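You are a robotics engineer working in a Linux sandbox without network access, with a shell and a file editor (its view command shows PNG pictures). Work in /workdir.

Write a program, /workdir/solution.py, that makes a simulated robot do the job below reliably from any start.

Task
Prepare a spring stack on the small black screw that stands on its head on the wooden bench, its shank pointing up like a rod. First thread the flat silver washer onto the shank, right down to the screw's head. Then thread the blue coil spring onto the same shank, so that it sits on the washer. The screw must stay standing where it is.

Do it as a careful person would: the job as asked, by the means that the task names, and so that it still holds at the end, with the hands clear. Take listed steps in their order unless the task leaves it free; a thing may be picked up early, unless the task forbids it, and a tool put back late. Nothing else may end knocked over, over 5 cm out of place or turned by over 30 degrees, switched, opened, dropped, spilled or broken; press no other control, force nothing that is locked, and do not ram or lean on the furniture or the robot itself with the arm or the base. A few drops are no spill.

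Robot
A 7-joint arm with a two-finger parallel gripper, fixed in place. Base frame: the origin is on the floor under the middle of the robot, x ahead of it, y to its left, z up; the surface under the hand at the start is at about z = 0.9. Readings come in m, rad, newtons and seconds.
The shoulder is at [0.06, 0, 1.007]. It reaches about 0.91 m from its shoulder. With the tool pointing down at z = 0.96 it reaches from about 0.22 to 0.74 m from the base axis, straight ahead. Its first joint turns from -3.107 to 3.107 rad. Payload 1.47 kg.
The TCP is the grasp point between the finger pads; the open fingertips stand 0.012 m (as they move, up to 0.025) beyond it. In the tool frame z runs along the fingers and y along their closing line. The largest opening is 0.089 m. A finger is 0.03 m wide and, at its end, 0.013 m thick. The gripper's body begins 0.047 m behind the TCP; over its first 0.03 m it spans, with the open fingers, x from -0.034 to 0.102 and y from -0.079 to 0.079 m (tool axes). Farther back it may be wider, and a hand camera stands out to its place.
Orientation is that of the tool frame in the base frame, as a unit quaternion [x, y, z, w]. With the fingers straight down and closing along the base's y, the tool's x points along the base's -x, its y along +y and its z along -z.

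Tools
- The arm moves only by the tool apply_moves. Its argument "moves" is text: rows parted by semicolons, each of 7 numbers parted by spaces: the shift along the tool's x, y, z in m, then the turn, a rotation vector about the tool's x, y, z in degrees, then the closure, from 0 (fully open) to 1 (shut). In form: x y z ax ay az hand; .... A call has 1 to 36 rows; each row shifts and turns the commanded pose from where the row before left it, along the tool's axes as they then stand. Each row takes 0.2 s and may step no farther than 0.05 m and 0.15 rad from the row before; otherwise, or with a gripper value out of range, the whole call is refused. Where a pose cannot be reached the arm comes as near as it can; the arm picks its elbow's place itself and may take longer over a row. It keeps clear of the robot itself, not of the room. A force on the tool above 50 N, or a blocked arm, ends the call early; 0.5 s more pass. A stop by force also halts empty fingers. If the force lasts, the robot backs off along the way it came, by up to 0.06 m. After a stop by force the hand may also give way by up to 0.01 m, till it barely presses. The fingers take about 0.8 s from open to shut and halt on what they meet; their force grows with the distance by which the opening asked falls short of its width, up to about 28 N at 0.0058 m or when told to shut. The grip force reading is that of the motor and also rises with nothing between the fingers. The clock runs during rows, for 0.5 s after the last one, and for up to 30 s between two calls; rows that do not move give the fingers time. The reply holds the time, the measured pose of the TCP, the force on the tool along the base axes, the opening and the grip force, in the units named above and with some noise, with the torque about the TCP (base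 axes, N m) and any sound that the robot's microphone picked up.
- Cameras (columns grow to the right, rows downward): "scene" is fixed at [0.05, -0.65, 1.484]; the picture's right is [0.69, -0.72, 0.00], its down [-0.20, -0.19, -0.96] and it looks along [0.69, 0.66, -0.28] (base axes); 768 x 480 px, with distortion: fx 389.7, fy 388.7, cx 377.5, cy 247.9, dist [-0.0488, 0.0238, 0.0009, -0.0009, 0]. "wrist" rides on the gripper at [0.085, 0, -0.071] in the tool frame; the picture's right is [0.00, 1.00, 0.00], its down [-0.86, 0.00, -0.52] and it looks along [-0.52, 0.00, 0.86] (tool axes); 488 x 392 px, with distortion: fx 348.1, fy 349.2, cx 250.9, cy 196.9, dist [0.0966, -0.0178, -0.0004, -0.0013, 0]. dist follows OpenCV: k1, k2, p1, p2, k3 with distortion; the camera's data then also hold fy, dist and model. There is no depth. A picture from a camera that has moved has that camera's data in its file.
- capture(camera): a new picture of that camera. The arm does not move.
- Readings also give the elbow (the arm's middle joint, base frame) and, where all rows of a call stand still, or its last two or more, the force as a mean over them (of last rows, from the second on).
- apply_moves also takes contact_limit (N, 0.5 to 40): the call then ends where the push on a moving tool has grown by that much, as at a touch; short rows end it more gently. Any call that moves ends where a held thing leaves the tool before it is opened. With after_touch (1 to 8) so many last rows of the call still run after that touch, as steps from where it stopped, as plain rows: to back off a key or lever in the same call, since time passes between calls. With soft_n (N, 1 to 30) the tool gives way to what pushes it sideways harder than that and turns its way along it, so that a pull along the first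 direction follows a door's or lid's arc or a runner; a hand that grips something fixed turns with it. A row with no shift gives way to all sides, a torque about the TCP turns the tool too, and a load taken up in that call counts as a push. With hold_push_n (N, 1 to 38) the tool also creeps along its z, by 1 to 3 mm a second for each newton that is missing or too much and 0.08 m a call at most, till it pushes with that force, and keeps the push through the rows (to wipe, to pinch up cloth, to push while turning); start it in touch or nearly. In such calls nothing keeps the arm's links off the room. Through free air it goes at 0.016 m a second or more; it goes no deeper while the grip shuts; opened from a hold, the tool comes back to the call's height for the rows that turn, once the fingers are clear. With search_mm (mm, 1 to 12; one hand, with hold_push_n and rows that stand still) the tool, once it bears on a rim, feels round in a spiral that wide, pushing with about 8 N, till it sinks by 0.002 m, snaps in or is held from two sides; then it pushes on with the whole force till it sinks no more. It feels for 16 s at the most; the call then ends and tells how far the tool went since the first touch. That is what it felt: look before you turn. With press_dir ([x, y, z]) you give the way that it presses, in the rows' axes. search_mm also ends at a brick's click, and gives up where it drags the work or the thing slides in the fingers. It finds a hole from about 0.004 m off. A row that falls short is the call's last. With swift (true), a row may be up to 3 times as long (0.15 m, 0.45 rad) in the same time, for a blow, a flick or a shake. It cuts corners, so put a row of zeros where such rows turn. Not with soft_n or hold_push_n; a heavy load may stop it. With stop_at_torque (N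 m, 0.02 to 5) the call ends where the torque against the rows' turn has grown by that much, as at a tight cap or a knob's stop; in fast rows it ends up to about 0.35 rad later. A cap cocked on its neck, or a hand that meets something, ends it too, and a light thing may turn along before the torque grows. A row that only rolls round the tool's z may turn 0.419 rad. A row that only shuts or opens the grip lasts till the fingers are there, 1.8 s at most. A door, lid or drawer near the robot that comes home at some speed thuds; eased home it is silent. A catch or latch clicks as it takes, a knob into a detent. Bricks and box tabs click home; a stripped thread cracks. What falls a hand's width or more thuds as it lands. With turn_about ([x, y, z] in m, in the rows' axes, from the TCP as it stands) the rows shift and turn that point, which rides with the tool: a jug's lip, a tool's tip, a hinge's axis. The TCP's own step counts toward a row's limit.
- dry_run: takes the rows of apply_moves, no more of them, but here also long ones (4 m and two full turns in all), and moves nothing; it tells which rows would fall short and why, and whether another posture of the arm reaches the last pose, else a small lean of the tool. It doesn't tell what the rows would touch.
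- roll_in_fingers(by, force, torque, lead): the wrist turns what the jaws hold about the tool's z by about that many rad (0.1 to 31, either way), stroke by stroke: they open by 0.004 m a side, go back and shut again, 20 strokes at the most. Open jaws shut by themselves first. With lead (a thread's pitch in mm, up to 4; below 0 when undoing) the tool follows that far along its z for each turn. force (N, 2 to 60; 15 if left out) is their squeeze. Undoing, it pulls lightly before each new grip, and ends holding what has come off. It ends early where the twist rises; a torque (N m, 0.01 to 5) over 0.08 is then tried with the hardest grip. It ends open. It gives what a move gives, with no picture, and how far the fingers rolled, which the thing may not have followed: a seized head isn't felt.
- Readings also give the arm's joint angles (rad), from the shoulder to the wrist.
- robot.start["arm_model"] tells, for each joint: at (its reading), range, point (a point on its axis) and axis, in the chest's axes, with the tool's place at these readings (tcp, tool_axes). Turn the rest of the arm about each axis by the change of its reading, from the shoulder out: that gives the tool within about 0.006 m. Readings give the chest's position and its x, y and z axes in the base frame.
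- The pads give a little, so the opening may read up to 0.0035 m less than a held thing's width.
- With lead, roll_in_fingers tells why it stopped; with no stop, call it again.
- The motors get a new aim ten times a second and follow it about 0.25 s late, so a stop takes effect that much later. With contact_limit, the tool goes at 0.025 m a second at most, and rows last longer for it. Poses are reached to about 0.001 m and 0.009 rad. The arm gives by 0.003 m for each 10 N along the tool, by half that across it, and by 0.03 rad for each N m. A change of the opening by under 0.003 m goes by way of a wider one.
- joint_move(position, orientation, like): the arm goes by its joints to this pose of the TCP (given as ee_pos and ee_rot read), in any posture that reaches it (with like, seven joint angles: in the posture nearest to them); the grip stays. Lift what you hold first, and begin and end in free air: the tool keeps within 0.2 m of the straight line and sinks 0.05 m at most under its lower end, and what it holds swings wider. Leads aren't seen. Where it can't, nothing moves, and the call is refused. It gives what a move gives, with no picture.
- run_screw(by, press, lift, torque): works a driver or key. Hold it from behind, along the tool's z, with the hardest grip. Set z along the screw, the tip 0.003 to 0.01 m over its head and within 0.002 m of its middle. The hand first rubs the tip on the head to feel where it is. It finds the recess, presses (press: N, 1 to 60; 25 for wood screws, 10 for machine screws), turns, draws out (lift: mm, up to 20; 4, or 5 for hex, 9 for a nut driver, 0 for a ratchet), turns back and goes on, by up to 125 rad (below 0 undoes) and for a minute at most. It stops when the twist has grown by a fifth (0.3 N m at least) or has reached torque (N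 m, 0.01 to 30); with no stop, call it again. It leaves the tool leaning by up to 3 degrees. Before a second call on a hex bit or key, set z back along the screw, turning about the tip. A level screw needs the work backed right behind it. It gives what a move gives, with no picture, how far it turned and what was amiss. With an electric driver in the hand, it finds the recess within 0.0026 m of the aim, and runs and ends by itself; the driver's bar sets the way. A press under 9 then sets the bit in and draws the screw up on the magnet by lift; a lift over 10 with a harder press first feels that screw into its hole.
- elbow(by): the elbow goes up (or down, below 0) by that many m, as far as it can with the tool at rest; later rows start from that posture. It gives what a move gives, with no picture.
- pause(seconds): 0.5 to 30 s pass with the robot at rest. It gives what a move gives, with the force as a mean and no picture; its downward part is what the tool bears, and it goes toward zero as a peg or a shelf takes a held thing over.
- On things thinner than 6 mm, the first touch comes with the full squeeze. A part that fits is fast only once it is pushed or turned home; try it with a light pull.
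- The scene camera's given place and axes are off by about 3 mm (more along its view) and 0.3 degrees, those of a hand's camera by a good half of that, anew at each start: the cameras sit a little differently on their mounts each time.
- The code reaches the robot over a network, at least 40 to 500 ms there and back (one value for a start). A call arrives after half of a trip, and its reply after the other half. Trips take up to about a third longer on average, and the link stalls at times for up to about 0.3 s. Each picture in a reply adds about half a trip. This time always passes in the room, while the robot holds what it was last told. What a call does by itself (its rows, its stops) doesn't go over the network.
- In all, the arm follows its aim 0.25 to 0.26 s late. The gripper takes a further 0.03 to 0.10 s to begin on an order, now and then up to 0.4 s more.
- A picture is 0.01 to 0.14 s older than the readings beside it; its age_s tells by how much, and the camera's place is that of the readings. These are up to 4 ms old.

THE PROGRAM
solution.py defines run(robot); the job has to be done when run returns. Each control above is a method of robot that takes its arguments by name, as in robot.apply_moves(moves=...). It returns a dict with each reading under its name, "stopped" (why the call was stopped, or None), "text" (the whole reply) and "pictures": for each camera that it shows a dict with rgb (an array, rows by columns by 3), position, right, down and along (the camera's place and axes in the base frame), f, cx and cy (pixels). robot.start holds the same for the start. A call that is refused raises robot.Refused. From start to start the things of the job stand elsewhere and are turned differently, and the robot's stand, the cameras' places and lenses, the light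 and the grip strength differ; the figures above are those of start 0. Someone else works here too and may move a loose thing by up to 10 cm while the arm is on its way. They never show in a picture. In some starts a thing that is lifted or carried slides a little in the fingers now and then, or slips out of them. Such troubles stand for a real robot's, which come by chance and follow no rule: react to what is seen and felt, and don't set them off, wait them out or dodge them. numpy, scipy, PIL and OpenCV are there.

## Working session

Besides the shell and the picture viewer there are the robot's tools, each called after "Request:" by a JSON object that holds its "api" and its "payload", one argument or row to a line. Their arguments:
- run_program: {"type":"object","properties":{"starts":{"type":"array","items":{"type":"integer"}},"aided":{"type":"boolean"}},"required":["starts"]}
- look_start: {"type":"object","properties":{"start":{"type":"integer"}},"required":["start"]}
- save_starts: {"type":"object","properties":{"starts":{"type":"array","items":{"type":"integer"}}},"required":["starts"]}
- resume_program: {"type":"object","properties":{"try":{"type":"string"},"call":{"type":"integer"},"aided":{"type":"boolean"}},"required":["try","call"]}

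Start 0 reads:
clock: 0.0
ee_pos: [0.3061, 0.0952, 1.155]
ee_rot: [0.0, 1.0, 0.0, 0.0]
force: [0.2, 0.4, 0.4]
ft_torque: [0.0, -0.03, 0.0]
width: 0.0888
grasp_force: 0.0
joint angles: [1.145, -0.768, -0.412, 2.056, -0.29, 1.801, -2.37]
elbow: [0.0084, -0.164, 1.2503]
chest position: [0.0, -0.0002, 1.0069]
chest axes: [[1.0, 0.0002, 0.0], [-0.0002, 1.0, 0.0], [0.0, 0.0, 1.0]]
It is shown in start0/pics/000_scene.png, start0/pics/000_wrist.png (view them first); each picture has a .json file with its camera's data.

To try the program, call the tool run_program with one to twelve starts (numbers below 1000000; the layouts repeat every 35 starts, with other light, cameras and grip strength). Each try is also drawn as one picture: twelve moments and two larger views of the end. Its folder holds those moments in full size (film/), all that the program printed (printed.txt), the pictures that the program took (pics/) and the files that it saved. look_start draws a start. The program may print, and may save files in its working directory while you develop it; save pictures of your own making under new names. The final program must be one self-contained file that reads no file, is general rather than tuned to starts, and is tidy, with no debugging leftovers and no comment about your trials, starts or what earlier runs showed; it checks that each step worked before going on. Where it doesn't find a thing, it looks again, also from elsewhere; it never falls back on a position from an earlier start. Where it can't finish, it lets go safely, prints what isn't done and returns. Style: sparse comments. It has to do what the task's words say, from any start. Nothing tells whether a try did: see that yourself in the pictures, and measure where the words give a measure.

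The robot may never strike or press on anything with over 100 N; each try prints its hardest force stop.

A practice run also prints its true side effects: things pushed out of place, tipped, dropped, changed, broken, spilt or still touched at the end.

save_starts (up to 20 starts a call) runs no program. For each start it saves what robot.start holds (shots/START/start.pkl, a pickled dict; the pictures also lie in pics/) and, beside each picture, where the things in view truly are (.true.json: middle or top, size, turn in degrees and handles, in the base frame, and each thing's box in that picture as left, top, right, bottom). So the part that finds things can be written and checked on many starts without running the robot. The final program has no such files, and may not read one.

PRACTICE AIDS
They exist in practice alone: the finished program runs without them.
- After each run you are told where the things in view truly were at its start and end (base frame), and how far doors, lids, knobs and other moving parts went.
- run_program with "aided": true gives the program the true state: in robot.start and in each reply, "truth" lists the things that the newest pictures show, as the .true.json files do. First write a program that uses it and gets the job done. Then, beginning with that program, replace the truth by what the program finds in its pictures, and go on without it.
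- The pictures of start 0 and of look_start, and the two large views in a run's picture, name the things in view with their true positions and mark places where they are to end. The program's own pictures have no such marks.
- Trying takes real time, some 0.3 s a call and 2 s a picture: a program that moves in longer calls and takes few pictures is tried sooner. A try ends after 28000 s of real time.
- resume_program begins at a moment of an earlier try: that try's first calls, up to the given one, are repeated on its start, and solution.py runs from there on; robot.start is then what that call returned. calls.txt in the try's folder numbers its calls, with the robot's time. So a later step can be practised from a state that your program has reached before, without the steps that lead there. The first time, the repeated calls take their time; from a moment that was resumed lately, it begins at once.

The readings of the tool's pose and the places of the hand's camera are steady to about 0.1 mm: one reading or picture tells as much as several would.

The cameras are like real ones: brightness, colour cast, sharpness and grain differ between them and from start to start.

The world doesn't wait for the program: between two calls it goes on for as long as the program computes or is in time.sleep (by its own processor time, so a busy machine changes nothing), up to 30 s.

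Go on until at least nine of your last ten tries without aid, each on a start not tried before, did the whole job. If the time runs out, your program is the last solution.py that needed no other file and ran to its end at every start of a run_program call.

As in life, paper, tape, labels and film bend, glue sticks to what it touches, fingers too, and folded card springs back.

```bash
cd /workdir; ls -laR . | head -50; cat start0/pics/*.json; nproc; free -g
```

```text
.:
total 16
drwxr-xr-x  4 agent agent 4096 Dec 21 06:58 .
drwxr-xr-x 22 root  root  4096 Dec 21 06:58 ..
drwxr-xr-x  2 agent agent 4096 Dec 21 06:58 pics
drwxr-xr-x  3 agent agent 4096 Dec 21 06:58 start0

./pics:
total 8
drwxr-xr-x 2 agent agent 4096 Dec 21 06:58 .
drwxr-xr-x 4 agent agent 4096 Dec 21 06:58 ..

./start0:
total 12
drwxr-xr-x 3 agent agent 4096 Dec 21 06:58 .
drwxr-xr-x 4 agent agent 4096 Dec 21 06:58 ..
drwxr-xr-x 2 agent agent 4096 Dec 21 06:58 pics

./start0/pics:
total 652
drwxr-xr-x 2 agent agent   4096 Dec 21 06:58 .
drwxr-xr-x 3 agent agent   4096 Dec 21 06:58 ..
-rw-r--r-- 1 agent agent    273 Jan  1  1970 000_scene.json
-rw-r--r-- 1 agent agent 395557 Jan  1  1970 000_scene.png
-rw-r--r-- 1 agent agent    273 Jan  1  1970 000_wrist.json
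-rw-r--r-- 1 agent agent 251898 Jan  1  1970 000_wrist.png
{"position": [0.05, -0.65, 1.484], "right": [0.6901, -0.7237, 0.0], "down": [-0.2032, -0.1938, -0.9598], "along": [0.6946, 0.6623, -0.2808], "f": 389.7, "cx": 377.5, "cy": 247.9, "fy": 388.7, "dist": [-0.0488, 0.0238, 0.0009, -0.0009, 0], "model": "radial", "age_s": 0.092}{"position": [0.2209, 0.094, 1.2262], "right": [0.0003, 1.0, 0.0015], "down": [0.8551, -0.001, 0.5185], "along": [0.5185, 0.0011, -0.8551], "f": 348.1, "cx": 250.9, "cy": 196.9, "fy": 349.2, "dist": [0.0966, -0.0178, -0.0004, -0.0013, 0], "model": "radial", "age_s": 0.109}2
               total        used        free      shared  buff/cache   available
Mem:               3           0           3           0           0           3
Swap:              0           0           0
```

View /workdir/start0/pics/000_scene.png

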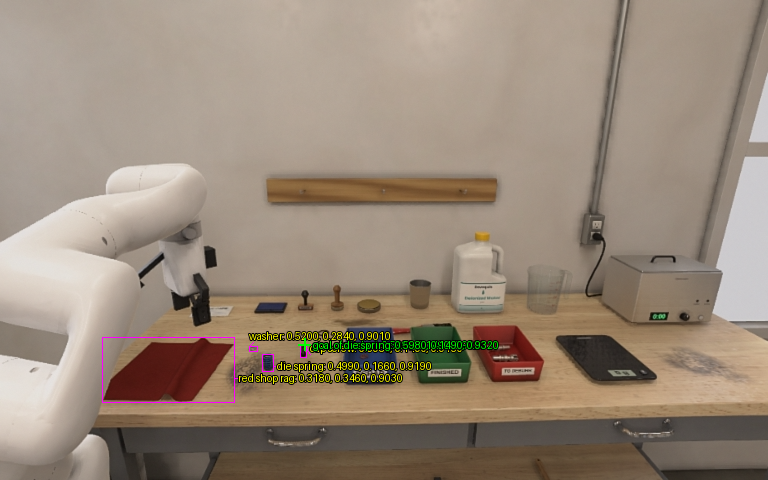

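View /workdir/start0/pics/000_wrist.png

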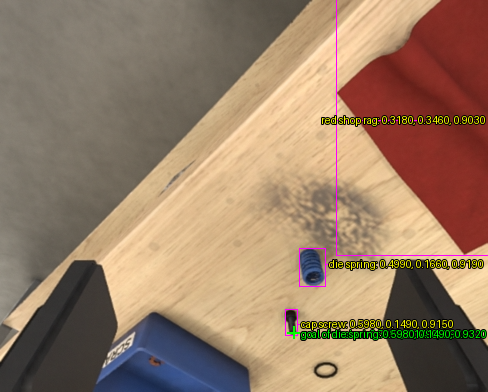

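Request:
{"api": "save_starts", "payload": {
  "starts": [0,1,2,3,4,5,6,7,8,9,10,11,12,13,14,15,16,17,18,19]
}}

```text
shots/0: start.pkl, pics/000_scene.true.json, pics/000_wrist.true.json
shots/1: start.pkl, pics/000_scene.true.json, pics/000_wrist.true.json
shots/2: start.pkl, pics/000_scene.true.json, pics/000_wrist.true.json
shots/3: start.pkl, pics/000_scene.true.json, pics/000_wrist.true.json
shots/4: start.pkl, pics/000_scene.true.json, pics/000_wrist.true.json
shots/5: start.pkl, pics/000_scene.true.json, pics/000_wrist.true.json
shots/6: start.pkl, pics/000_scene.true.json, pics/000_wrist.true.json
shots/7: start.pkl, pics/000_scene.true.json, pics/000_wrist.true.json
shots/8: start.pkl, pics/000_scene.true.json, pics/000_wrist.true.json
shots/9: start.pkl, pics/000_scene.true.json, pics/000_wrist.true.json
shots/10: start.pkl, pics/000_scene.true.json, pics/000_wrist.true.json
shots/11: start.pkl, pics/000_scene.true.json, pics/000_wrist.true.json
shots/12: start.pkl, pics/000_scene.true.json, pics/000_wrist.true.json
shots/13: start.pkl, pics/000_scene.true.json, pics/000_wrist.true.json
shots/14: start.pkl, pics/000_scene.true.json, pics/000_wrist.true.json
shots/15: start.pkl, pics/000_scene.true.json, pics/000_wrist.true.json
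shots/16: start.pkl, pics/000_scene.true.json, pics/000_wrist.true.json
shots/17: start.pkl, pics/000_scene.true.json, pics/000_wrist.true.json
shots/18: start.pkl, pics/000_scene.true.json, pics/000_wrist.true.json
shots/19: start.pkl, pics/000_scene.true.json, pics/000_wrist.true.json
```

```bash
cd /workdir; ls -R shots/0; cat shots/0/pics/*.true.json; python3 -c "
import pickle
d=pickle.load(open('shots/0/start.pkl','rb'))
for k,v in d.items():
    if k=='pictures':
        for c,p in v.items(): print(c,{a:(b if a!='rgb' else b.shape) for a,b in p.items()})
    else: print(k,repr(v))
"; python3 -V; python3 -c "import cv2,scipy,numpy;print(cv2.__version__,scipy.__version__,numpy.__version__)"; pip list 2>/dev/null
```

```text
shots/0:
pics
start.pkl

shots/0/pics:
000_scene.json
000_scene.png
000_scene.true.json
000_wrist.json
000_wrist.png
000_wrist.true.json
{"time_s": 0.0, "things": [{"name": "washer", "centre": [0.52, 0.284, 0.901], "size": [0.024, 0.024, 0.003], "yaw": 135.0, "tilt": 0, "foot_top_z": [0.9, 0.903], "box": [249, 346, 257, 351]}, {"name": "cap screw", "centre": [0.598, 0.149, 0.915], "size": [0.016, 0.016, 0.03], "yaw": 33.0, "tilt": 0, "foot_top_z": [0.9, 0.929], "box": [300, 345, 306, 357]}, {"name": "die spring", "centre": [0.499, 0.166, 0.919], "size": [0.025, 0.025, 0.038], "yaw": 138.0, "tilt": 0, "foot_top_z": [0.9, 0.938], "box": [262, 354, 273, 371]}, {"name": "red shop rag", "centre": [0.318, 0.346, 0.903], "corners": [[0.495, 0.344, 0.901], [0.328, 0.526, 0.902], [0.139, 0.349, 0.901], [0.305, 0.173, 0.902]], "top_z": 0.921, "box": [102, 337, 234, 402]}]}{"time_s": 0.0, "things": [{"name": "washer", "centre": [0.52, 0.284, 0.901], "size": [0.024, 0.024, 0.003], "yaw": 135.0, "tilt": 0, "foot_top_z": [0.9, 0.903]}, {"name": "cap screw",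 "centre": [0.598, 0.149, 0.915], "size": [0.016, 0.016, 0.03], "yaw": 33.0, "tilt": 0, "foot_top_z": [0.9, 0.929], "box": [285, 309, 297, 335]}, {"name": "die spring", "centre": [0.499, 0.166, 0.919], "size": [0.025, 0.025, 0.038], "yaw": 138.0, "tilt": 0, "foot_top_z": [0.9, 0.938], "box": [299, 248, 325, 286]}, {"name": "red shop rag", "centre": [0.318, 0.346, 0.903], "corners": [[0.495, 0.344, 0.901], [0.328, 0.526, 0.902], [0.139, 0.349, 0.901], [0.305, 0.173, 0.902]], "top_z": 0.921, "box": [336, -11, 508, 255]}]}stopped None
text 'clock: 0.0\nee_pos: [0.3061, 0.0952, 1.155]\nee_rot: [0.0, 1.0, 0.0, 0.0]\nforce: [0.2, 0.4, 0.4]\nft_torque: [0.0, -0.03, 0.0]\nwidth: 0.0888\ngrasp_force: 0.0\njoint angles: [1.145, -0.768, -0.412, 2.056, -0.29, 1.801, -2.37]\nelbow: [0.0084, -0.164, 1.2503]\nchest position: [0.0, -0.0002, 1.0069]\nchest axes: [[1.0, 0.0002, 0.0], [-0.0002, 1.0, 0.0], [0.0, 0.0, 1.0]]'
clock 0.0
ee_pos [0.3061, 0.0952, 1.155]
ee_rot [0.0, 1.0, 0.0, 0.0]
force [0.2, 0.4, 0.4]
ft_torque [0.0, -0.03, 0.0]
width 0.0888
grasp_force 0.0
joint angles [1.145, -0.768, -0.412, 2.056, -0.29, 1.801, -2.37]
elbow [0.0084, -0.164, 1.2503]
chest position [0.0, -0.0002, 1.0069]
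chest axes [[1.0, 0.0002, 0.0], [-0.0002, 1.0, 0.0], [0.0, 0.0, 1.0]]
scene {'position': array([ 0.05 , -0.65 ,  1.484]), 'right': array([ 0.6901, -0.7237,  0.    ]), 'down': array([-0.2032, -0.1938, -0.9598]), 'along': array([ 0.6946,  0.6623, -0.2808]), 'f': 389.7, 'cx': 377.5, 'cy': 247.9, 'fy': 388.7, 'dist': array([-0.0488,  0.0238,  0.0009, -0.0009,  0.    ]), 'model': 'radial', 'age_s': 0.092, 'rgb': (480, 768, 3)}
wrist {'position': array([0.2209, 0.094 , 1.2262]), 'right': array([3.0e-04, 1.0e+00, 1.5e-03]), 'down': array([ 0.8551, -0.001 ,  0.5185]), 'along': array([ 0.5185,  0.0011, -0.8551]), 'f': 348.1, 'cx': 250.9, 'cy': 196.9, 'fy': 349.2, 'dist': array([ 0.0966, -0.0178, -0.0004, -0.0013,  0.    ]), 'model': 'radial', 'age_s': 0.109, 'rgb': (392, 488, 3)}
arm_model {'at': [1.14511, -0.76864, -0.41225, 2.0553, -0.29025, 1.8017, -2.36963], 'range': [[-3.05433, 3.05433], [-2.02458, 2.05949], [-3.05433, 3.05433], [-0.05236, 3.15905], [-3.05433, 3.05433], [-1.65806, 3.10669], [-3.05433, 3.05433]], 'point': [[0.06, 0.0, 0.0], [0.06, 0.0, 0.0], [-0.0241, -0.1855, 0.2106], [0.0093, -0.1627, 0.2441], [0.2515, 0.0422, 0.3947], [0.2515, 0.0422, 0.3947], [0.3059, 0.0952, 0.2977]], 'axis': [[0.0, 0.0, 1.0], [-0.9107, 0.413, 0.0], [-0.2871, -0.6331, 0.7188], [-0.7155, 0.6407, 0.2786], [0.6973, 0.6792, 0.2289], [-0.6977, 0.7164, -0.0001], [0.0001, -0.0001, -1.0]], 'slides': [False, False, False, False, False, False, False], 'tcp': [0.3059, 0.0952, 0.1479], 'tool_axes': [[-1.0, -0.0002, -0.0001], [-0.0002, 1.0, -0.0001], [0.0001, -0.0001, -1.0]]}
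Python 3.13.15
4.12.0 1.16.1 2.3.5
```

Request:
{"api": "save_starts", "payload": {
  "starts": [20,21,22,23,24,25,26,27,28,29,30,31,32,33,34]
}}

```text
shots/20: start.pkl, pics/000_scene.true.json, pics/000_wrist.true.json
shots/21: start.pkl, pics/000_scene.true.json, pics/000_wrist.true.json
shots/22: start.pkl, pics/000_scene.true.json, pics/000_wrist.true.json
shots/23: start.pkl, pics/000_scene.true.json, pics/000_wrist.true.json
shots/24: start.pkl, pics/000_scene.true.json, pics/000_wrist.true.json
shots/25: start.pkl, pics/000_scene.true.json, pics/000_wrist.true.json
shots/26: start.pkl, pics/000_scene.true.json, pics/000_wrist.true.json
shots/27: start.pkl, pics/000_scene.true.json, pics/000_wrist.true.json
shots/28: start.pkl, pics/000_scene.true.json, pics/000_wrist.true.json
shots/29: start.pkl, pics/000_scene.true.json, pics/000_wrist.true.json
shots/30: start.pkl, pics/000_scene.true.json, pics/000_wrist.true.json
shots/31: start.pkl, pics/000_scene.true.json, pics/000_wrist.true.json
shots/32: start.pkl, pics/000_scene.true.json, pics/000_wrist.true.json
shots/33: start.pkl, pics/000_scene.true.json, pics/000_wrist.true.json
shots/34: start.pkl, pics/000_scene.true.json, pics/000_wrist.true.json
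```

```bash
cd /workdir; python3 -c "
import pickle,json,os
for s in range(35):
    if not os.path.exists(f'shots/{s}'): continue
    d=pickle.load(open(f'shots/{s}/start.pkl','rb'))
    t=json.load(open(f'shots/{s}/pics/000_scene.true.json'))
    p=d['pictures'] if 'pictures' in d else d
    print(s,d['ee_pos'],d['ee_rot'],d['joint angles'],d['chest position'],p['scene']['position'],p['scene']['rgb'].shape,p['scene']['f'],p['wrist']['rgb'].shape,p['wrist']['f'])
    for x in t['things']: print('     ',x['name'],x['centre'],x.get('size'),x.get('tilt'),x.get('foot_top_z'),x.get('box'))
"
```

```text
0 [0.3061, 0.0952, 1.155] [0.0, 1.0, 0.0, 0.0] [1.145, -0.768, -0.412, 2.056, -0.29, 1.801, -2.37] [0.0, -0.0002, 1.0069] [ 0.05  -0.65   1.484] (480, 768, 3) 389.7 (392, 488, 3) 348.1
      washer [0.52, 0.284, 0.901] [0.024, 0.024, 0.003] 0 [0.9, 0.903] [249, 346, 257, 351]
      cap screw [0.598, 0.149, 0.915] [0.016, 0.016, 0.03] 0 [0.9, 0.929] [300, 345, 306, 357]
      die spring [0.499, 0.166, 0.919] [0.025, 0.025, 0.038] 0 [0.9, 0.938] [262, 354, 273, 371]
      red shop rag [0.318, 0.346, 0.903] None None None [102, 337, 234, 402]
1 [0.2932, 0.1289, 1.1793] [0.0, 1.0, 0.0, 0.0] [1.026, -0.663, -0.286, 1.965, -0.18, 1.815, -2.388] [-0.0, -0.0, 1.0071] [0.05  0.65  1.484] (480, 768, 3) 325.1 (392, 488, 3) 348.1
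      washer [0.654, 0.305, 0.901] [0.024, 0.024, 0.003] 0 [0.9, 0.903] [364, 250, 372, 256]
      cap screw [0.66, 0.254, 0.915] [0.016, 0.016, 0.03] 0 [0.9, 0.929] [379, 237, 385, 247]
      die spring [0.511, 0.08, 0.919] [0.025, 0.025, 0.038] 0 [0.9, 0.938] [459, 240, 470, 256]
      red shop rag [0.318, 0.346, 0.903] None None None [355, 293, 498, 424]
2 [0.2991, 0.1146, 1.2479] [0.0, 1.0, 0.0, 0.0] [1.108, -0.562, -0.344, 1.663, -0.199, 2.007, -2.412] [-0.0001, -0.0001, 1.007] [ 0.05  -0.65   1.644] (480, 768, 3) 293.2 (392, 488, 3) 348.1
      washer [0.566, 0.342, 0.901] [0.024, 0.024, 0.003] 0 [0.9, 0.903] [694, 405, 708, 414]
      cap screw [0.555, 0.217, 0.915] [0.016, 0.016, 0.03] 0 [0.9, 0.929] [712, 437, 727, 451]
      die spring [0.627, 0.298, 0.919] [0.025, 0.025, 0.038] 0 [0.9, 0.938] [736, 421, 761, 441]
      red shop rag [0.354, 0.382, 0.903] None None None [555, 341, 680, 410]
3 [0.386, 0.0459, 1.241] [0.0, 1.0, 0.0, 0.0] [1.634, -0.675, -0.757, 1.517, -0.518, 2.089, -2.417] [0.0001, -0.0001, 1.0071] [ 0.22  -0.5    1.484] (480, 768, 3) 419.8 (392, 488, 3) 348.1
      washer [0.728, 0.252, 0.901] [0.024, 0.024, 0.003] 0 [0.9, 0.903] [221, 396, 232, 404]
      cap screw [0.726, 0.158, 0.915] [0.016, 0.016, 0.03] 0 [0.9, 0.929] [249, 403, 257, 418]
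      die spring [0.719, 0.031, 0.919] [0.025, 0.025, 0.038] 0 [0.9, 0.938] [285, 420, 299, 444]
      red shop rag [0.354, 0.311, 0.903] None None None [-27, 435, 127, 500]
4 [0.3202, 0.0179, 1.2221] [0.0, 1.0, 0.0, 0.0] [1.206, -0.766, -0.508, 1.768, -0.387, 2.04, -2.499] [-0.0, -0.0001, 1.007] [ 0.05  -0.65   1.484] (480, 768, 3) 364.7 (392, 488, 3) 348.1
      washer [0.515, 0.294, 0.901] [0.024, 0.024, 0.003] 0 [0.9, 0.903] [679, 388, 693, 395]
      cap screw [0.472, 0.219, 0.915] [0.016, 0.016, 0.03] 0 [0.9, 0.929] [673, 396, 683, 410]
      die spring [0.468, 0.041, 0.919] [0.025, 0.025, 0.038] 0 [0.9, 0.938] [708, 451, 732, 479]
5 [0.3812, 0.2619, 1.1934] [0.0, 1.0, 0.0, 0.0] [0.679, -0.127, 0.005, 1.522, 0.0, 1.745, -2.459] [0.0001, 0.0001, 1.007] [ 0.05  -0.5    1.484] (480, 768, 3) 405.5 (392, 488, 3) 348.1
      washer [0.6, 0.308, 0.901] [0.024, 0.024, 0.003] 0 [0.9, 0.903] [427, 292, 436, 298]
      cap screw [0.69, 0.146, 0.915] [0.016, 0.016, 0.03] 0 [0.9, 0.929] [493, 306, 500, 319]
      die spring [0.531, 0.216, 0.919] [0.025, 0.025, 0.038] 0 [0.9, 0.938] [423, 304, 433, 321]
      red shop rag [0.354, 0.311, 0.903] None None None [276, 284, 409, 358]
6 [0.3772, 0.1064, 1.209] [0.0, 1.0, 0.0, 0.0] [1.201, -0.475, -0.565, 1.688, -0.258, 1.855, -2.529] [-0.0001, -0.0001, 1.007] [0.05  0.65  1.644] (480, 768, 3) 323.9 (392, 488, 3) 348.1
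      washer [0.551, 0.316, 0.901] [0.024, 0.024, 0.003] 0 [0.9, 0.903] [460, 311, 469, 319]
      cap screw [0.564, 0.196, 0.915] [0.016, 0.016, 0.03] 0 [0.9, 0.929] [498, 298, 506, 307]
      die spring [0.624, 0.238, 0.919] [0.025, 0.025, 0.038] 0 [0.9, 0.938] [476, 281, 486, 295]
      red shop rag [0.318, 0.346, 0.903] None None None [412, 332, 560, 491]
7 [0.4594, -0.0587, 1.1905] [-0.001, 1.0, 0.0, 0.0] [-1.88, -0.721, 1.0, 1.522, 0.648, 1.974, 2.412] [0.0, 0.0001, 1.007] [0.05  0.65  1.484] (480, 768, 3) 383.6 (392, 488, 3) 348.1
      washer [0.625, 0.34, 0.901] [0.024, 0.024, 0.003] 0 [0.9, 0.903] [26, 396, 45, 410]
      cap screw [0.582, 0.161, 0.915] [0.016, 0.016, 0.03] 0 [0.9, 0.929] [113, 310, 126, 324]
      die spring [0.496, -0.034, 0.919] [0.025, 0.025, 0.038] 0 [0.9, 0.938] [191, 246, 206, 264]
      blue parts bin [0.658, 0.021, 0.93] [0.13, 0.19, 0.06] 0 [0.9, 0.96] [59, 227, 171, 306]
      cracked rusty washer [0.649, -0.006, 0.905] [0.024, 0.024, 0.003] 0 [0.904, 0.907] None
      cracked rusty washer [0.668, 0.053, 0.905] [0.024, 0.024, 0.003] 0 [0.904, 0.907] None
      green parts bin [0.785, -0.106, 0.93] [0.13, 0.19, 0.06] 0 [0.9, 0.96] [45, 199, 144, 258]
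8 [0.32, 0.2253, 1.2456] [0.0, 1.0, 0.0, 0.0] [0.745, -0.271, -0.023, 1.494, -0.007, 1.916, -2.421] [0.0001, 0.0001, 1.007] [ 0.05  -0.65   1.644] (480, 768, 3) 410.0 (392, 488, 3) 348.1
      washer [0.614, 0.256, 0.901] [0.024, 0.024, 0.003] 0 [0.9, 0.903] [605, 283, 615, 289]
      cap screw [0.619, 0.137, 0.915] [0.016, 0.016, 0.03] 0 [0.9, 0.929] [626, 307, 636, 319]
      die spring [0.689, -0.022, 0.919] [0.025, 0.025, 0.038] 0 [0.9, 0.938] [684, 355, 704, 374]
      red shop rag [0.389, 0.347, 0.903] None None None [461, 230, 582, 302]
9 [0.3803, -0.0949, 1.2138] [0.0, 1.0, 0.0, 0.0] [-1.777, -0.738, 0.759, 1.63, 0.543, 2.03, 2.238] [0.0001, 0.0001, 1.0069] [ 0.22  -0.5    1.484] (480, 768, 3) 387.0 (392, 488, 3) 348.1
      washer [0.638, 0.236, 0.901] [0.024, 0.024, 0.003] 0 [0.9, 0.903] [170, 430, 182, 438]
      cap screw [0.689, 0.005, 0.915] [0.016, 0.016, 0.03] 0 [0.9, 0.929] [267, 444, 276, 461]
      die spring [0.791, 0.066, 0.919] [0.025, 0.025, 0.038] 0 [0.9, 0.938] [277, 403, 289, 424]
10 [0.4334, -0.1725, 1.1551] [0.0, 1.0, 0.0, 0.0] [-0.799, -0.195, 0.314, 1.696, 0.059, 1.63, 2.653] [0.0001, -0.0, 1.0072] [ 0.05  -0.65   1.484] (480, 768, 3) 359.1 (392, 488, 3) 348.1
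      washer [0.469, 0.438, 0.901] [0.024, 0.024, 0.003] 0 [0.9, 0.903] [36, 407, 50, 414]
      cap screw [0.497, 0.315, 0.915] [0.016, 0.016, 0.03] 0 [0.9, 0.929] [81, 405, 89, 418]
      die spring [0.577, -0.069, 0.919] [0.025, 0.025, 0.038] 0 [0.9, 0.938] [221, 420, 234, 441]
      blue parts bin [0.697, 0.061, 0.93] [0.13, 0.19, 0.06] 0 [0.9, 0.96] [193, 356, 250, 421]
11 [0.2982, 0.1173, 1.2244] [0.0, 1.0, 0.0, 0.0] [1.138, -0.616, -0.353, 1.773, -0.216, 1.948, -2.375] [0.0001, -0.0, 1.0069] [ 0.05  -0.65   1.484] (480, 768, 3) 336.6 (392, 488, 3) 348.1
      washer [0.593, 0.277, 0.901] [0.024, 0.024, 0.003] 0 [0.9, 0.903] [636, 373, 647, 379]
      cap screw [0.629, 0.06, 0.915] [0.016, 0.016, 0.03] 0 [0.9, 0.929] [710, 430, 724, 446]
      die spring [0.52, 0.05, 0.919] [0.025, 0.025, 0.038] 0 [0.9, 0.938] [652, 419, 670, 442]
      red shop rag [0.318, 0.346, 0.903] None None None [473, 324, 594, 387]
12 [0.3854, -0.0694, 1.2488] [0.0, 1.0, 0.0, 0.0] [-1.751, -0.661, 0.78, 1.464, 0.529, 2.115, 2.346] [0.0001, 0.0, 1.0069] [ 0.22  -0.65   1.484] (480, 768, 3) 427.8 (392, 488, 3) 348.1
      washer [0.647, 0.199, 0.901] [0.024, 0.024, 0.003] 0 [0.9, 0.903] [378, 422, 389, 429]
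      cap screw [0.645, 0.118, 0.915] [0.016, 0.016, 0.03] 0 [0.9, 0.929] [395, 432, 402, 447]
      die spring [0.727, 0.181, 0.919] [0.025, 0.025, 0.038] 0 [0.9, 0.938] [411, 405, 421, 424]
13 [0.3606, 0.0046, 1.1569] [0.0, 1.0, 0.0, 0.0] [1.403, -0.925, -0.67, 1.937, -0.562, 1.948, -2.412] [0.0, -0.0001, 1.007] [0.05  0.5   1.644] (480, 768, 3) 316.0 (392, 488, 3) 348.1
      washer [0.559, 0.473, 0.901] [0.024, 0.024, 0.003] 0 [0.9, 0.903] [167, 410, 180, 422]
      cap screw [0.648, 0.273, 0.915] [0.016, 0.016, 0.03] 0 [0.9, 0.929] [204, 322, 214, 333]
      die spring [0.588, 0.344, 0.919] [0.025, 0.025, 0.038] 0 [0.9, 0.938] [196, 349, 212, 365]
      cracked rusty washer [0.718, 0.063, 0.905] [0.024, 0.024, 0.003] 0 [0.904, 0.907] [239, 265, 247, 271]
      blue parts bin [0.726, 0.09, 0.93] [0.13, 0.19, 0.06] 0 [0.9, 0.96] [195, 241, 266, 296]
14 [0.2854, -0.268, 1.2313] [0.0, 1.0, 0.0, 0.0] [-0.848, -0.279, -0.017, 1.55, -0.005, 1.869, 2.276] [-0.0, -0.0001, 1.0069] [ 0.4   -0.65   1.484] (480, 768, 3) 317.7 (392, 488, 3) 348.1
      washer [0.624, 0.123, 0.901] [0.024, 0.024, 0.003] 0 [0.9, 0.903] [618, 246, 630, 254]
      cap screw [0.643, 0.067, 0.915] [0.016, 0.016, 0.03] 0 [0.9, 0.929] [627, 259, 640, 271]
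      die spring [0.547, -0.162, 0.919] [0.025, 0.025, 0.038] 0 [0.9, 0.938] [561, 306, 581, 326]
15 [0.3206, -0.0015, 1.2494] [0.0, 1.0, 0.0, 0.0] [1.248, -0.738, -0.531, 1.635, -0.414, 2.131, -2.534] [0.0001, -0.0001, 1.007] [0.05  0.65  1.644] (480, 768, 3) 316.9 (392, 488, 3) 348.1
      washer [0.504, 0.381, 0.901] [0.024, 0.024, 0.003] 0 [0.9, 0.903] [389, 287, 396, 295]
      cap screw [0.555, 0.25, 0.915] [0.016, 0.016, 0.03] 0 [0.9, 0.929] [420, 256, 426, 265]
      die spring [0.36, 0.162, 0.919] [0.025, 0.025, 0.038] 0 [0.9, 0.938] [482, 290, 493, 304]
16 [0.4012, 0.2306, 1.2165] [0.0, 1.0, 0.0, 0.0] [0.602, -0.099, -0.007, 1.422, 0.0, 1.82, -2.546] [0.0, 0.0, 1.007] [0.22  0.65  1.484] (480, 768, 3) 311.0 (392, 488, 3) 348.1
      washer [0.578, 0.226, 0.901] [0.024, 0.024, 0.003] 0 [0.9, 0.903] [257, 239, 267, 247]
      cap screw [0.551, 0.11, 0.915] [0.016, 0.016, 0.03] 0 [0.9, 0.929] [285, 203, 292, 214]
      die spring [0.515, 0.074, 0.919] [0.025, 0.025, 0.038] 0 [0.9, 0.938] [299, 192, 311, 208]
      red shop rag [0.318, 0.346, 0.903] None None None [277, 242, 441, 390]
17 [0.3802, 0.0935, 1.2414] [0.0, 1.0, 0.0, 0.0] [1.473, -0.51, -0.71, 1.527, -0.356, 1.99, -2.463] [0.0, -0.0, 1.0069] [0.05  0.5   1.644] (480, 768, 3) 407.3 (392, 488, 3) 348.1
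      washer [0.597, 0.321, 0.901] [0.024, 0.024, 0.003] 0 [0.9, 0.903] [244, 349, 256, 359]
      cap screw [0.599, 0.148, 0.915] [0.016, 0.016, 0.03] 0 [0.9, 0.929] [308, 299, 315, 311]
      die spring [0.491, 0.216, 0.919] [0.025, 0.025, 0.038] 0 [0.9, 0.938] [312, 338, 325, 357]
      red shop rag [0.354, 0.382, 0.903] None None None [213, 391, 372, 501]
      blue parts bin [0.657, -0.05, 0.93] [0.13, 0.19, 0.06] 0 [0.9, 0.96] [316, 226, 391, 274]
18 [0.3198, 0.0226, 1.2296] [0.0, 1.0, 0.0, 0.0] [1.227, -0.747, -0.508, 1.733, -0.382, 2.058, -2.487] [-0.0001, -0.0, 1.007] [0.05  0.5   1.644] (480, 768, 3) 276.7 (392, 488, 3) 348.1
      washer [0.629, 0.296, 0.901] [0.024, 0.024, 0.003] 0 [0.9, 0.903] [446, 376, 455, 383]
      cap screw [0.593, 0.13, 0.915] [0.016, 0.016, 0.03] 0 [0.9, 0.929] [506, 383, 513, 394]
      die spring [0.689, 0.147, 0.919] [0.025, 0.025, 0.038] 0 [0.9, 0.938] [489, 354, 499, 368]
      blue parts bin [0.634, -0.002, 0.93] [0.13, 0.19, 0.06] 0 [0.9, 0.96] [509, 340, 594, 414]
      cracked rusty washer [0.626, -0.029, 0.905] [0.024, 0.024, 0.003] 0 [0.904, 0.907] [553, 379, 561, 386]
19 [0.36, 0.2492, 1.2428] [0.0, 1.0, 0.0, 0.0] [0.682, -0.126, 0.01, 1.363, 0.002, 1.904, -2.449] [0.0001, 0.0001, 1.0069] [ 0.05  -0.65   1.644] (480, 768, 3) 426.3 (392, 488, 3) 348.1
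      washer [0.636, 0.302, 0.901] [0.024, 0.024, 0.003] 0 [0.9, 0.903] [533, 210, 542, 216]
      cap screw [0.594, 0.078, 0.915] [0.016, 0.016, 0.03] 0 [0.9, 0.929] [555, 256, 563, 268]
      die spring [0.538, 0.093, 0.919] [0.025, 0.025, 0.038] 0 [0.9, 0.938] [529, 250, 543, 267]
      red shop rag [0.283, 0.311, 0.903] None None None [359, 186, 480, 260]
20 [0.2901, 0.136, 1.1855] [0.0, 1.0, 0.0, 0.0] [1.042, -0.649, -0.278, 1.939, -0.173, 1.829, -2.368] [-0.0, -0.0, 1.0071] [0.05  0.5   1.644] (480, 768, 3) 369.3 (392, 488, 3) 348.1
      washer [0.488, 0.262, 0.901] [0.024, 0.024, 0.003] 0 [0.9, 0.903] [121, 378, 135, 391]
      cap screw [0.525, 0.162, 0.915] [0.016, 0.016, 0.03] 0 [0.9, 0.929] [104, 332, 120, 343]
      die spring [0.569, -0.041, 0.919] [0.025, 0.025, 0.038] 0 [0.9, 0.938] [94, 248, 114, 264]
      red shop rag [0.318, 0.346, 0.903] None None None [118, 323, 313, 501]
21 [0.2936, 0.269, 1.2101] [0.0, 1.0, 0.0, 0.0] [0.845, -0.295, 0.007, 1.634, 0.002, 1.803, -2.288] [0.0001, 0.0, 1.0069] [ 0.05  -0.65   1.484] (480, 768, 3) 383.4 (392, 488, 3) 348.1
      washer [0.629, 0.242, 0.901] [0.024, 0.024, 0.003] 0 [0.9, 0.903] [470, 367, 478, 372]
      cap screw [0.585, 0.113, 0.915] [0.016, 0.016, 0.03] 0 [0.9, 0.929] [482, 385, 489, 398]
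      die spring [0.554, 0.214, 0.919] [0.025, 0.025, 0.038] 0 [0.9, 0.938] [451, 365, 460, 381]
      red shop rag [0.354, 0.382, 0.903] None None None [312, 337, 424, 393]
22 [0.3894, -0.0423, 1.2254] [-0.001, 1.0, 0.0, 0.0] [-1.747, -0.791, 0.756, 1.569, 0.607, 2.115, 2.325] [-0.0001, -0.0002, 1.007] [ 0.05  -0.65   1.644] (480, 768, 3) 357.9 (392, 488, 3) 348.1
      washer [0.548, 0.34, 0.901] [0.024, 0.024, 0.003] 0 [0.9, 0.903] [140, 255, 148, 261]
      cap screw [0.462, 0.208, 0.915] [0.016, 0.016, 0.03] 0 [0.9, 0.929] [147, 279, 156, 289]
      die spring [0.334, 0.154, 0.919] [0.025, 0.025, 0.038] 0 [0.9, 0.938] [117, 315, 133, 331]
      blue parts bin [0.609, -0.027, 0.93] [0.13, 0.19, 0.06] 0 [0.9, 0.96] [221, 238, 277, 303]
      cracked rusty washer [0.6, -0.054, 0.905] [0.024, 0.024, 0.003] 0 [0.904, 0.907] [253, 276, 261, 282]
      cracked rusty washer [0.619, 0.005, 0.905] [0.024, 0.024, 0.003] 0 [0.904, 0.907] [241, 267, 248, 273]
23 [0.3813, 0.2857, 1.1811] [0.0, 1.0, 0.0, 0.0] [0.728, -0.091, 0.0, 1.524, 0.0, 1.71, -2.414] [0.0001, -0.0001, 1.0069] [0.22  0.5   1.484] (480, 768, 3) 343.1 (392, 488, 3) 348.1
      washer [0.538, 0.329, 0.901] [0.024, 0.024, 0.003] 0 [0.9, 0.903] [266, 443, 280, 458]
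      cap screw [0.66, 0.151, 0.915] [0.016, 0.016, 0.03] 0 [0.9, 0.929] [290, 343, 298, 356]
      die spring [0.33, 0.108, 0.919] [0.025, 0.025, 0.038] 0 [0.9, 0.938] [433, 392, 448, 416]
      red shop rag [0.283, 0.311, 0.903] None None None [316, 439, 491, 500]
      o-ring [0.626, 0.18, 0.902] [0.038, 0.038, 0.006] 0 [0.899, 0.905] [287, 362, 301, 376]
      route card [0.509, 0.566, 0.901] [0.127, 0.076, 0.002] 0 [0.9, 0.902] None
      blue ink pad [0.665, 0.438, 0.906] [0.1, 0.07, 0.013] 0 [0.9, 0.913] [132, 429, 197, 500]
24 [0.3906, -0.0229, 1.2177] [0.0, 1.0, 0.0, 0.0] [1.311, -0.672, -0.742, 1.628, -0.48, 1.997, -2.665] [0.0001, 0.0001, 1.0071] [ 0.22  -0.5    1.484] (480, 768, 3) 404.2 (392, 488, 3) 348.1
      washer [0.581, 0.12, 0.901] [0.024, 0.024, 0.003] 0 [0.9, 0.903] [365, 400, 377, 409]
      cap screw [0.618, -0.006, 0.915] [0.016, 0.016, 0.03] 0 [0.9, 0.929] [417, 420, 425, 437]
      die spring [0.528, 0.05, 0.919] [0.025, 0.025, 0.038] 0 [0.9, 0.938] [360, 415, 372, 439]
      blue parts bin [0.699, -0.133, 0.93] [0.13, 0.19, 0.06] 0 [0.9, 0.96] [463, 395, 551, 501]
25 [0.3517, 0.2145, 1.2406] [0.0, 1.0, 0.0, 0.0] [0.822, -0.227, -0.147, 1.47, -0.035, 1.897, -2.473] [-0.0, -0.0002, 1.0071] [ 0.05  -0.5    1.644] (480, 768, 3) 369.0 (392, 488, 3) 348.1
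      washer [0.583, 0.174, 0.901] [0.024, 0.024, 0.003] 0 [0.9, 0.903] [449, 301, 457, 307]
      cap screw [0.641, 0.071, 0.915] [0.016, 0.016, 0.03] 0 [0.9, 0.929] [487, 312, 494, 323]
      die spring [0.35, 0.17, 0.919] [0.025, 0.025, 0.038] 0 [0.9, 0.938] [377, 314, 387, 329]
      red shop rag [0.354, 0.382, 0.903] None None None [318, 253, 406, 318]
26 [0.4565, -0.2643, 1.1593] [0.0, 1.0, 0.0, 0.0] [-0.436, 0.049, -0.159, 1.429, 0.009, 1.663, 2.548] [0.0001, 0.0, 1.0071] [ 0.05  -0.65   1.484] (480, 768, 3) 343.3 (392, 488, 3) 348.1
      washer [0.582, 0.161, 0.901] [0.024, 0.024, 0.003] 0 [0.9, 0.903] [504, 328, 513, 333]
      cap screw [0.585, 0.023, 0.915] [0.016, 0.016, 0.03] 0 [0.9, 0.929] [532, 349, 540, 361]
      die spring [0.482, 0.069, 0.919] [0.025, 0.025, 0.038] 0 [0.9, 0.938] [487, 339, 498, 356]
      cracked rusty washer [0.685, -0.155, 0.905] [0.024, 0.024, 0.003] 0 [0.904, 0.907] None
      blue parts bin [0.694, -0.128, 0.93] [0.13, 0.19, 0.06] 0 [0.9, 0.96] [582, 344, 662, 434]
      cracked rusty washer [0.704, -0.096, 0.905] [0.024, 0.024, 0.003] 0 [0.904, 0.907] [604, 380, 616, 387]
      green parts bin [0.821, -0.255, 0.93] [0.13, 0.19, 0.06] 0 [0.9, 0.96] [679, 373, 787, 490]
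27 [0.3787, -0.0987, 1.2328] [0.0, 1.0, 0.0, 0.0] [-0.691, -0.346, 0.271, 1.587, 0.096, 1.887, 2.735] [-0.0, -0.0, 1.0069] [0.05  0.65  1.644] (480, 768, 3) 291.4 (392, 488, 3) 348.1
      washer [0.553, 0.279, 0.901] [0.024, 0.024, 0.003] 0 [0.9, 0.903] [467, 333, 475, 340]
      cap screw [0.532, 0.226, 0.915] [0.016, 0.016, 0.03] 0 [0.9, 0.929] [488, 332, 494, 341]
      die spring [0.635, 0.115, 0.919] [0.025, 0.025, 0.038] 0 [0.9, 0.938] [503, 300, 513, 312]
      blue parts bin [0.605, -0.031, 0.93] [0.13, 0.19, 0.06] 0 [0.9, 0.96] [519, 277, 592, 336]
      cracked rusty washer [0.597, -0.058, 0.905] [0.024, 0.024, 0.003] 0 [0.904, 0.907] [555, 308, 564, 314]
      cracked rusty washer [0.616, 0.001, 0.905] [0.024, 0.024, 0.003] 0 [0.904, 0.907] None
28 [0.3436, -0.2316, 1.2352] [0.0, 1.0, 0.001, 0.001] [-0.572, -0.222, -0.089, 1.484, -0.017, 1.878, 2.477] [0.0001, 0.0, 1.007] [ 0.05  -0.5    1.484] (480, 768, 3) 343.7 (392, 488, 3) 348.1
      washer [0.576, 0.121, 0.901] [0.024, 0.024, 0.003] 0 [0.9, 0.903] [556, 244, 565, 251]
      cap screw [0.58, -0.04, 0.915] [0.016, 0.016, 0.03] 0 [0.9, 0.929] [591, 284, 603, 297]
      die spring [0.553, 0.003, 0.919] [0.025, 0.025, 0.038] 0 [0.9, 0.938] [569, 267, 586, 285]
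29 [0.3194, -0.0242, 1.204] [0.0, 1.0, 0.001, 0.0] [1.164, -0.857, -0.536, 1.838, -0.449, 2.042, -2.564] [0.0001, 0.0, 1.0072] [0.05  0.65  1.644] (480, 768, 3) 326.7 (392, 488, 3) 348.1
      washer [0.456, 0.292, 0.901] [0.024, 0.024, 0.003] 0 [0.9, 0.903] [226, 299, 236, 307]
      cap screw [0.484, 0.209, 0.915] [0.016, 0.016, 0.03] 0 [0.9, 0.929] [226, 268, 234, 278]
      die spring [0.329, 0.04, 0.919] [0.025, 0.025, 0.038] 0 [0.9, 0.938] [294, 220, 305, 234]
      blue parts bin [0.646, 0.009, 0.93] [0.13, 0.19, 0.06] 0 [0.9, 0.96] [158, 181, 238, 244]
      cracked rusty washer [0.637, -0.018, 0.905] [0.024, 0.024, 0.003] 0 [0.904, 0.907] [206, 208, 213, 214]
30 [0.4688, -0.0624, 1.2243] [-0.001, 1.0, 0.0, 0.0] [-2.14, -0.782, 0.998, 1.3, 0.794, 2.162, 2.349] [0.0, -0.0001, 1.007] [ 0.05  -0.5    1.484] (480, 768, 3) 396.9 (392, 488, 3) 348.1
      washer [0.699, 0.219, 0.901] [0.024, 0.024, 0.003] 0 [0.9, 0.903] [470, 199, 478, 204]
      cap screw [0.68, 0.033, 0.915] [0.016, 0.016, 0.03] 0 [0.9, 0.929] [512, 230, 520, 243]
      die spring [0.497, 0.226, 0.919] [0.025, 0.025, 0.038] 0 [0.9, 0.938] [405, 205, 415, 221]
      blue parts bin [0.746, -0.039, 0.93] [0.13, 0.19, 0.06] 0 [0.9, 0.96] [529, 205, 598, 280]
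      cracked rusty washer [0.737, -0.066, 0.905] [0.024, 0.024, 0.003] 0 [0.904, 0.907] None
      cracked rusty washer [0.757, -0.007, 0.905] [0.024, 0.024, 0.003] 0 [0.904, 0.907] [546, 237, 556, 243]
31 [0.3884, 0.0439, 1.193] [0.0, 1.0, 0.0, 0.0] [1.574, -0.777, -0.745, 1.73, -0.543, 1.977, -2.384] [0.0001, -0.0001, 1.007] [0.05  0.65  1.644] (480, 768, 3) 327.6 (392, 488, 3) 348.1
      washer [0.583, 0.346, 0.901] [0.024, 0.024, 0.003] 0 [0.9, 0.903] [216, 325, 226, 334]
      cap screw [0.575, 0.231, 0.915] [0.016, 0.016, 0.03] 0 [0.9, 0.929] [244, 289, 252, 299]
      die spring [0.581, 0.171, 0.919] [0.025, 0.025, 0.038] 0 [0.9, 0.938] [252, 270, 263, 284]
      red shop rag [0.283, 0.311, 0.903] None None None [270, 299, 402, 425]
      blue parts bin [0.694, -0.013, 0.93] [0.13, 0.19, 0.06] 0 [0.9, 0.96] [224, 203, 291, 252]
      cracked rusty washer [0.686, -0.04, 0.905] [0.024, 0.024, 0.003] 0 [0.904, 0.907] None
      cracked rusty washer [0.705, 0.019, 0.905] [0.024, 0.024, 0.003] 0 [0.904, 0.907] None
32 [0.2355, 0.3675, 1.1451] [0.0, 1.0, 0.0, 0.0] [1.1, -0.208, 0.021, 1.749, 0.003, 1.6, -2.021] [0.0002, -0.0001, 1.0072] [0.05  0.65  1.484] (480, 768, 3) 372.9 (392, 488, 3) 348.1
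      washer [0.503, 0.303, 0.901] [0.024, 0.024, 0.003] 0 [0.9, 0.903] [453, 165, 465, 175]
      cap screw [0.578, 0.178, 0.915] [0.016, 0.016, 0.03] 0 [0.9, 0.929] [489, 120, 498, 134]
      die spring [0.486, 0.229, 0.919] [0.025, 0.025, 0.038] 0 [0.9, 0.938] [488, 149, 504, 170]
      red shop rag [0.354, 0.382, 0.903] None None None [365, 170, 541, 325]
33 [0.2671, 0.2704, 1.2463] [0.0, 1.0, 0.0, 0.0] [0.902, -0.281, 0.01, 1.503, 0.003, 1.92, -2.227] [-0.0001, -0.0003, 1.007] [0.05  0.65  1.644] (480, 768, 3) 309.4 (392, 488, 3) 348.1
      washer [0.605, 0.296, 0.901] [0.024, 0.024, 0.003] 0 [0.9, 0.903] [124, 456, 138, 469]
      cap screw [0.583, 0.118, 0.915] [0.016, 0.016, 0.03] 0 [0.9, 0.929] [181, 383, 189, 394]
      die spring [0.36, 0.021, 0.919] [0.025, 0.025, 0.038] 0 [0.9, 0.938] [271, 354, 282, 369]
      red shop rag [0.283, 0.311, 0.903] None None None [192, 401, 355, 500]
34 [0.3568, -0.1508, 1.1707] [0.0, 1.0, 0.0, 0.0] [-0.625, -0.426, 0.108, 1.861, 0.045, 1.703, 2.62] [-0.0002, 0.0001, 1.0072] [0.05  0.65  1.484] (480, 768, 3) 337.6 (392, 488, 3) 348.1
      washer [0.662, 0.325, 0.901] [0.024, 0.024, 0.003] 0 [0.9, 0.903] [51, 350, 67, 361]
      cap screw [0.566, 0.113, 0.915] [0.016, 0.016, 0.03] 0 [0.9, 0.929] [154, 266, 165, 278]
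      die spring [0.544, 0.065, 0.919] [0.025, 0.025, 0.038] 0 [0.9, 0.938] [168, 247, 184, 265]
      cracked rusty washer [0.656, -0.055, 0.905] [0.024, 0.024, 0.003] 0 [0.904, 0.907] None
      blue parts bin [0.665, -0.028, 0.93] [0.13, 0.19, 0.06] 0 [0.9, 0.96] [94, 196, 192, 263]
      cracked rusty washer [0.675, 0.004, 0.905] [0.024, 0.024, 0.003] 0 [0.904, 0.907] None
```

```bash
cd /workdir; mkdir -p v; cat > mont.py <<'E'
import sys,cv2,numpy as np
def mont(files,out,cols,scale=1.0,labels=None):
    ims=[cv2.imread(f) if isinstance(f,str) else f for f in files]
    ims=[cv2.resize(i,None,fx=scale,fy=scale,interpolation=cv2.INTER_AREA if scale<1 else cv2.INTER_CUBIC) for i in ims]
    h=max(i.shape[0] for i in ims);w=max(i.shape[1] for i in ims)
    rows=(len(ims)+cols-1)//cols
    M=np.zeros((rows*h,cols*w,3),np.uint8)
    for k,i in enumerate(ims):
        i=i.copy()
        if labels: cv2.putText(i,str(labels[k]),(4,16),0,0.5,(0,255,255),1)
        M[k//cols*h:k//cols*h+i.shape[0],k%cols*w:k%cols*w+i.shape[1]]=i
    cv2.imwrite(out,M)
E
python3 -c "
from mont import *
mont([f'shots/{s}/pics/000_wrist.png' for s in range(12)],'v/w0.png',4,1,list(range(12)))
mont([f'shots/{s}/pics/000_scene.png' for s in range(1,7)],'v/s0.png',2,1,list(range(1,7)))
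"
```

```text
(no output)
```

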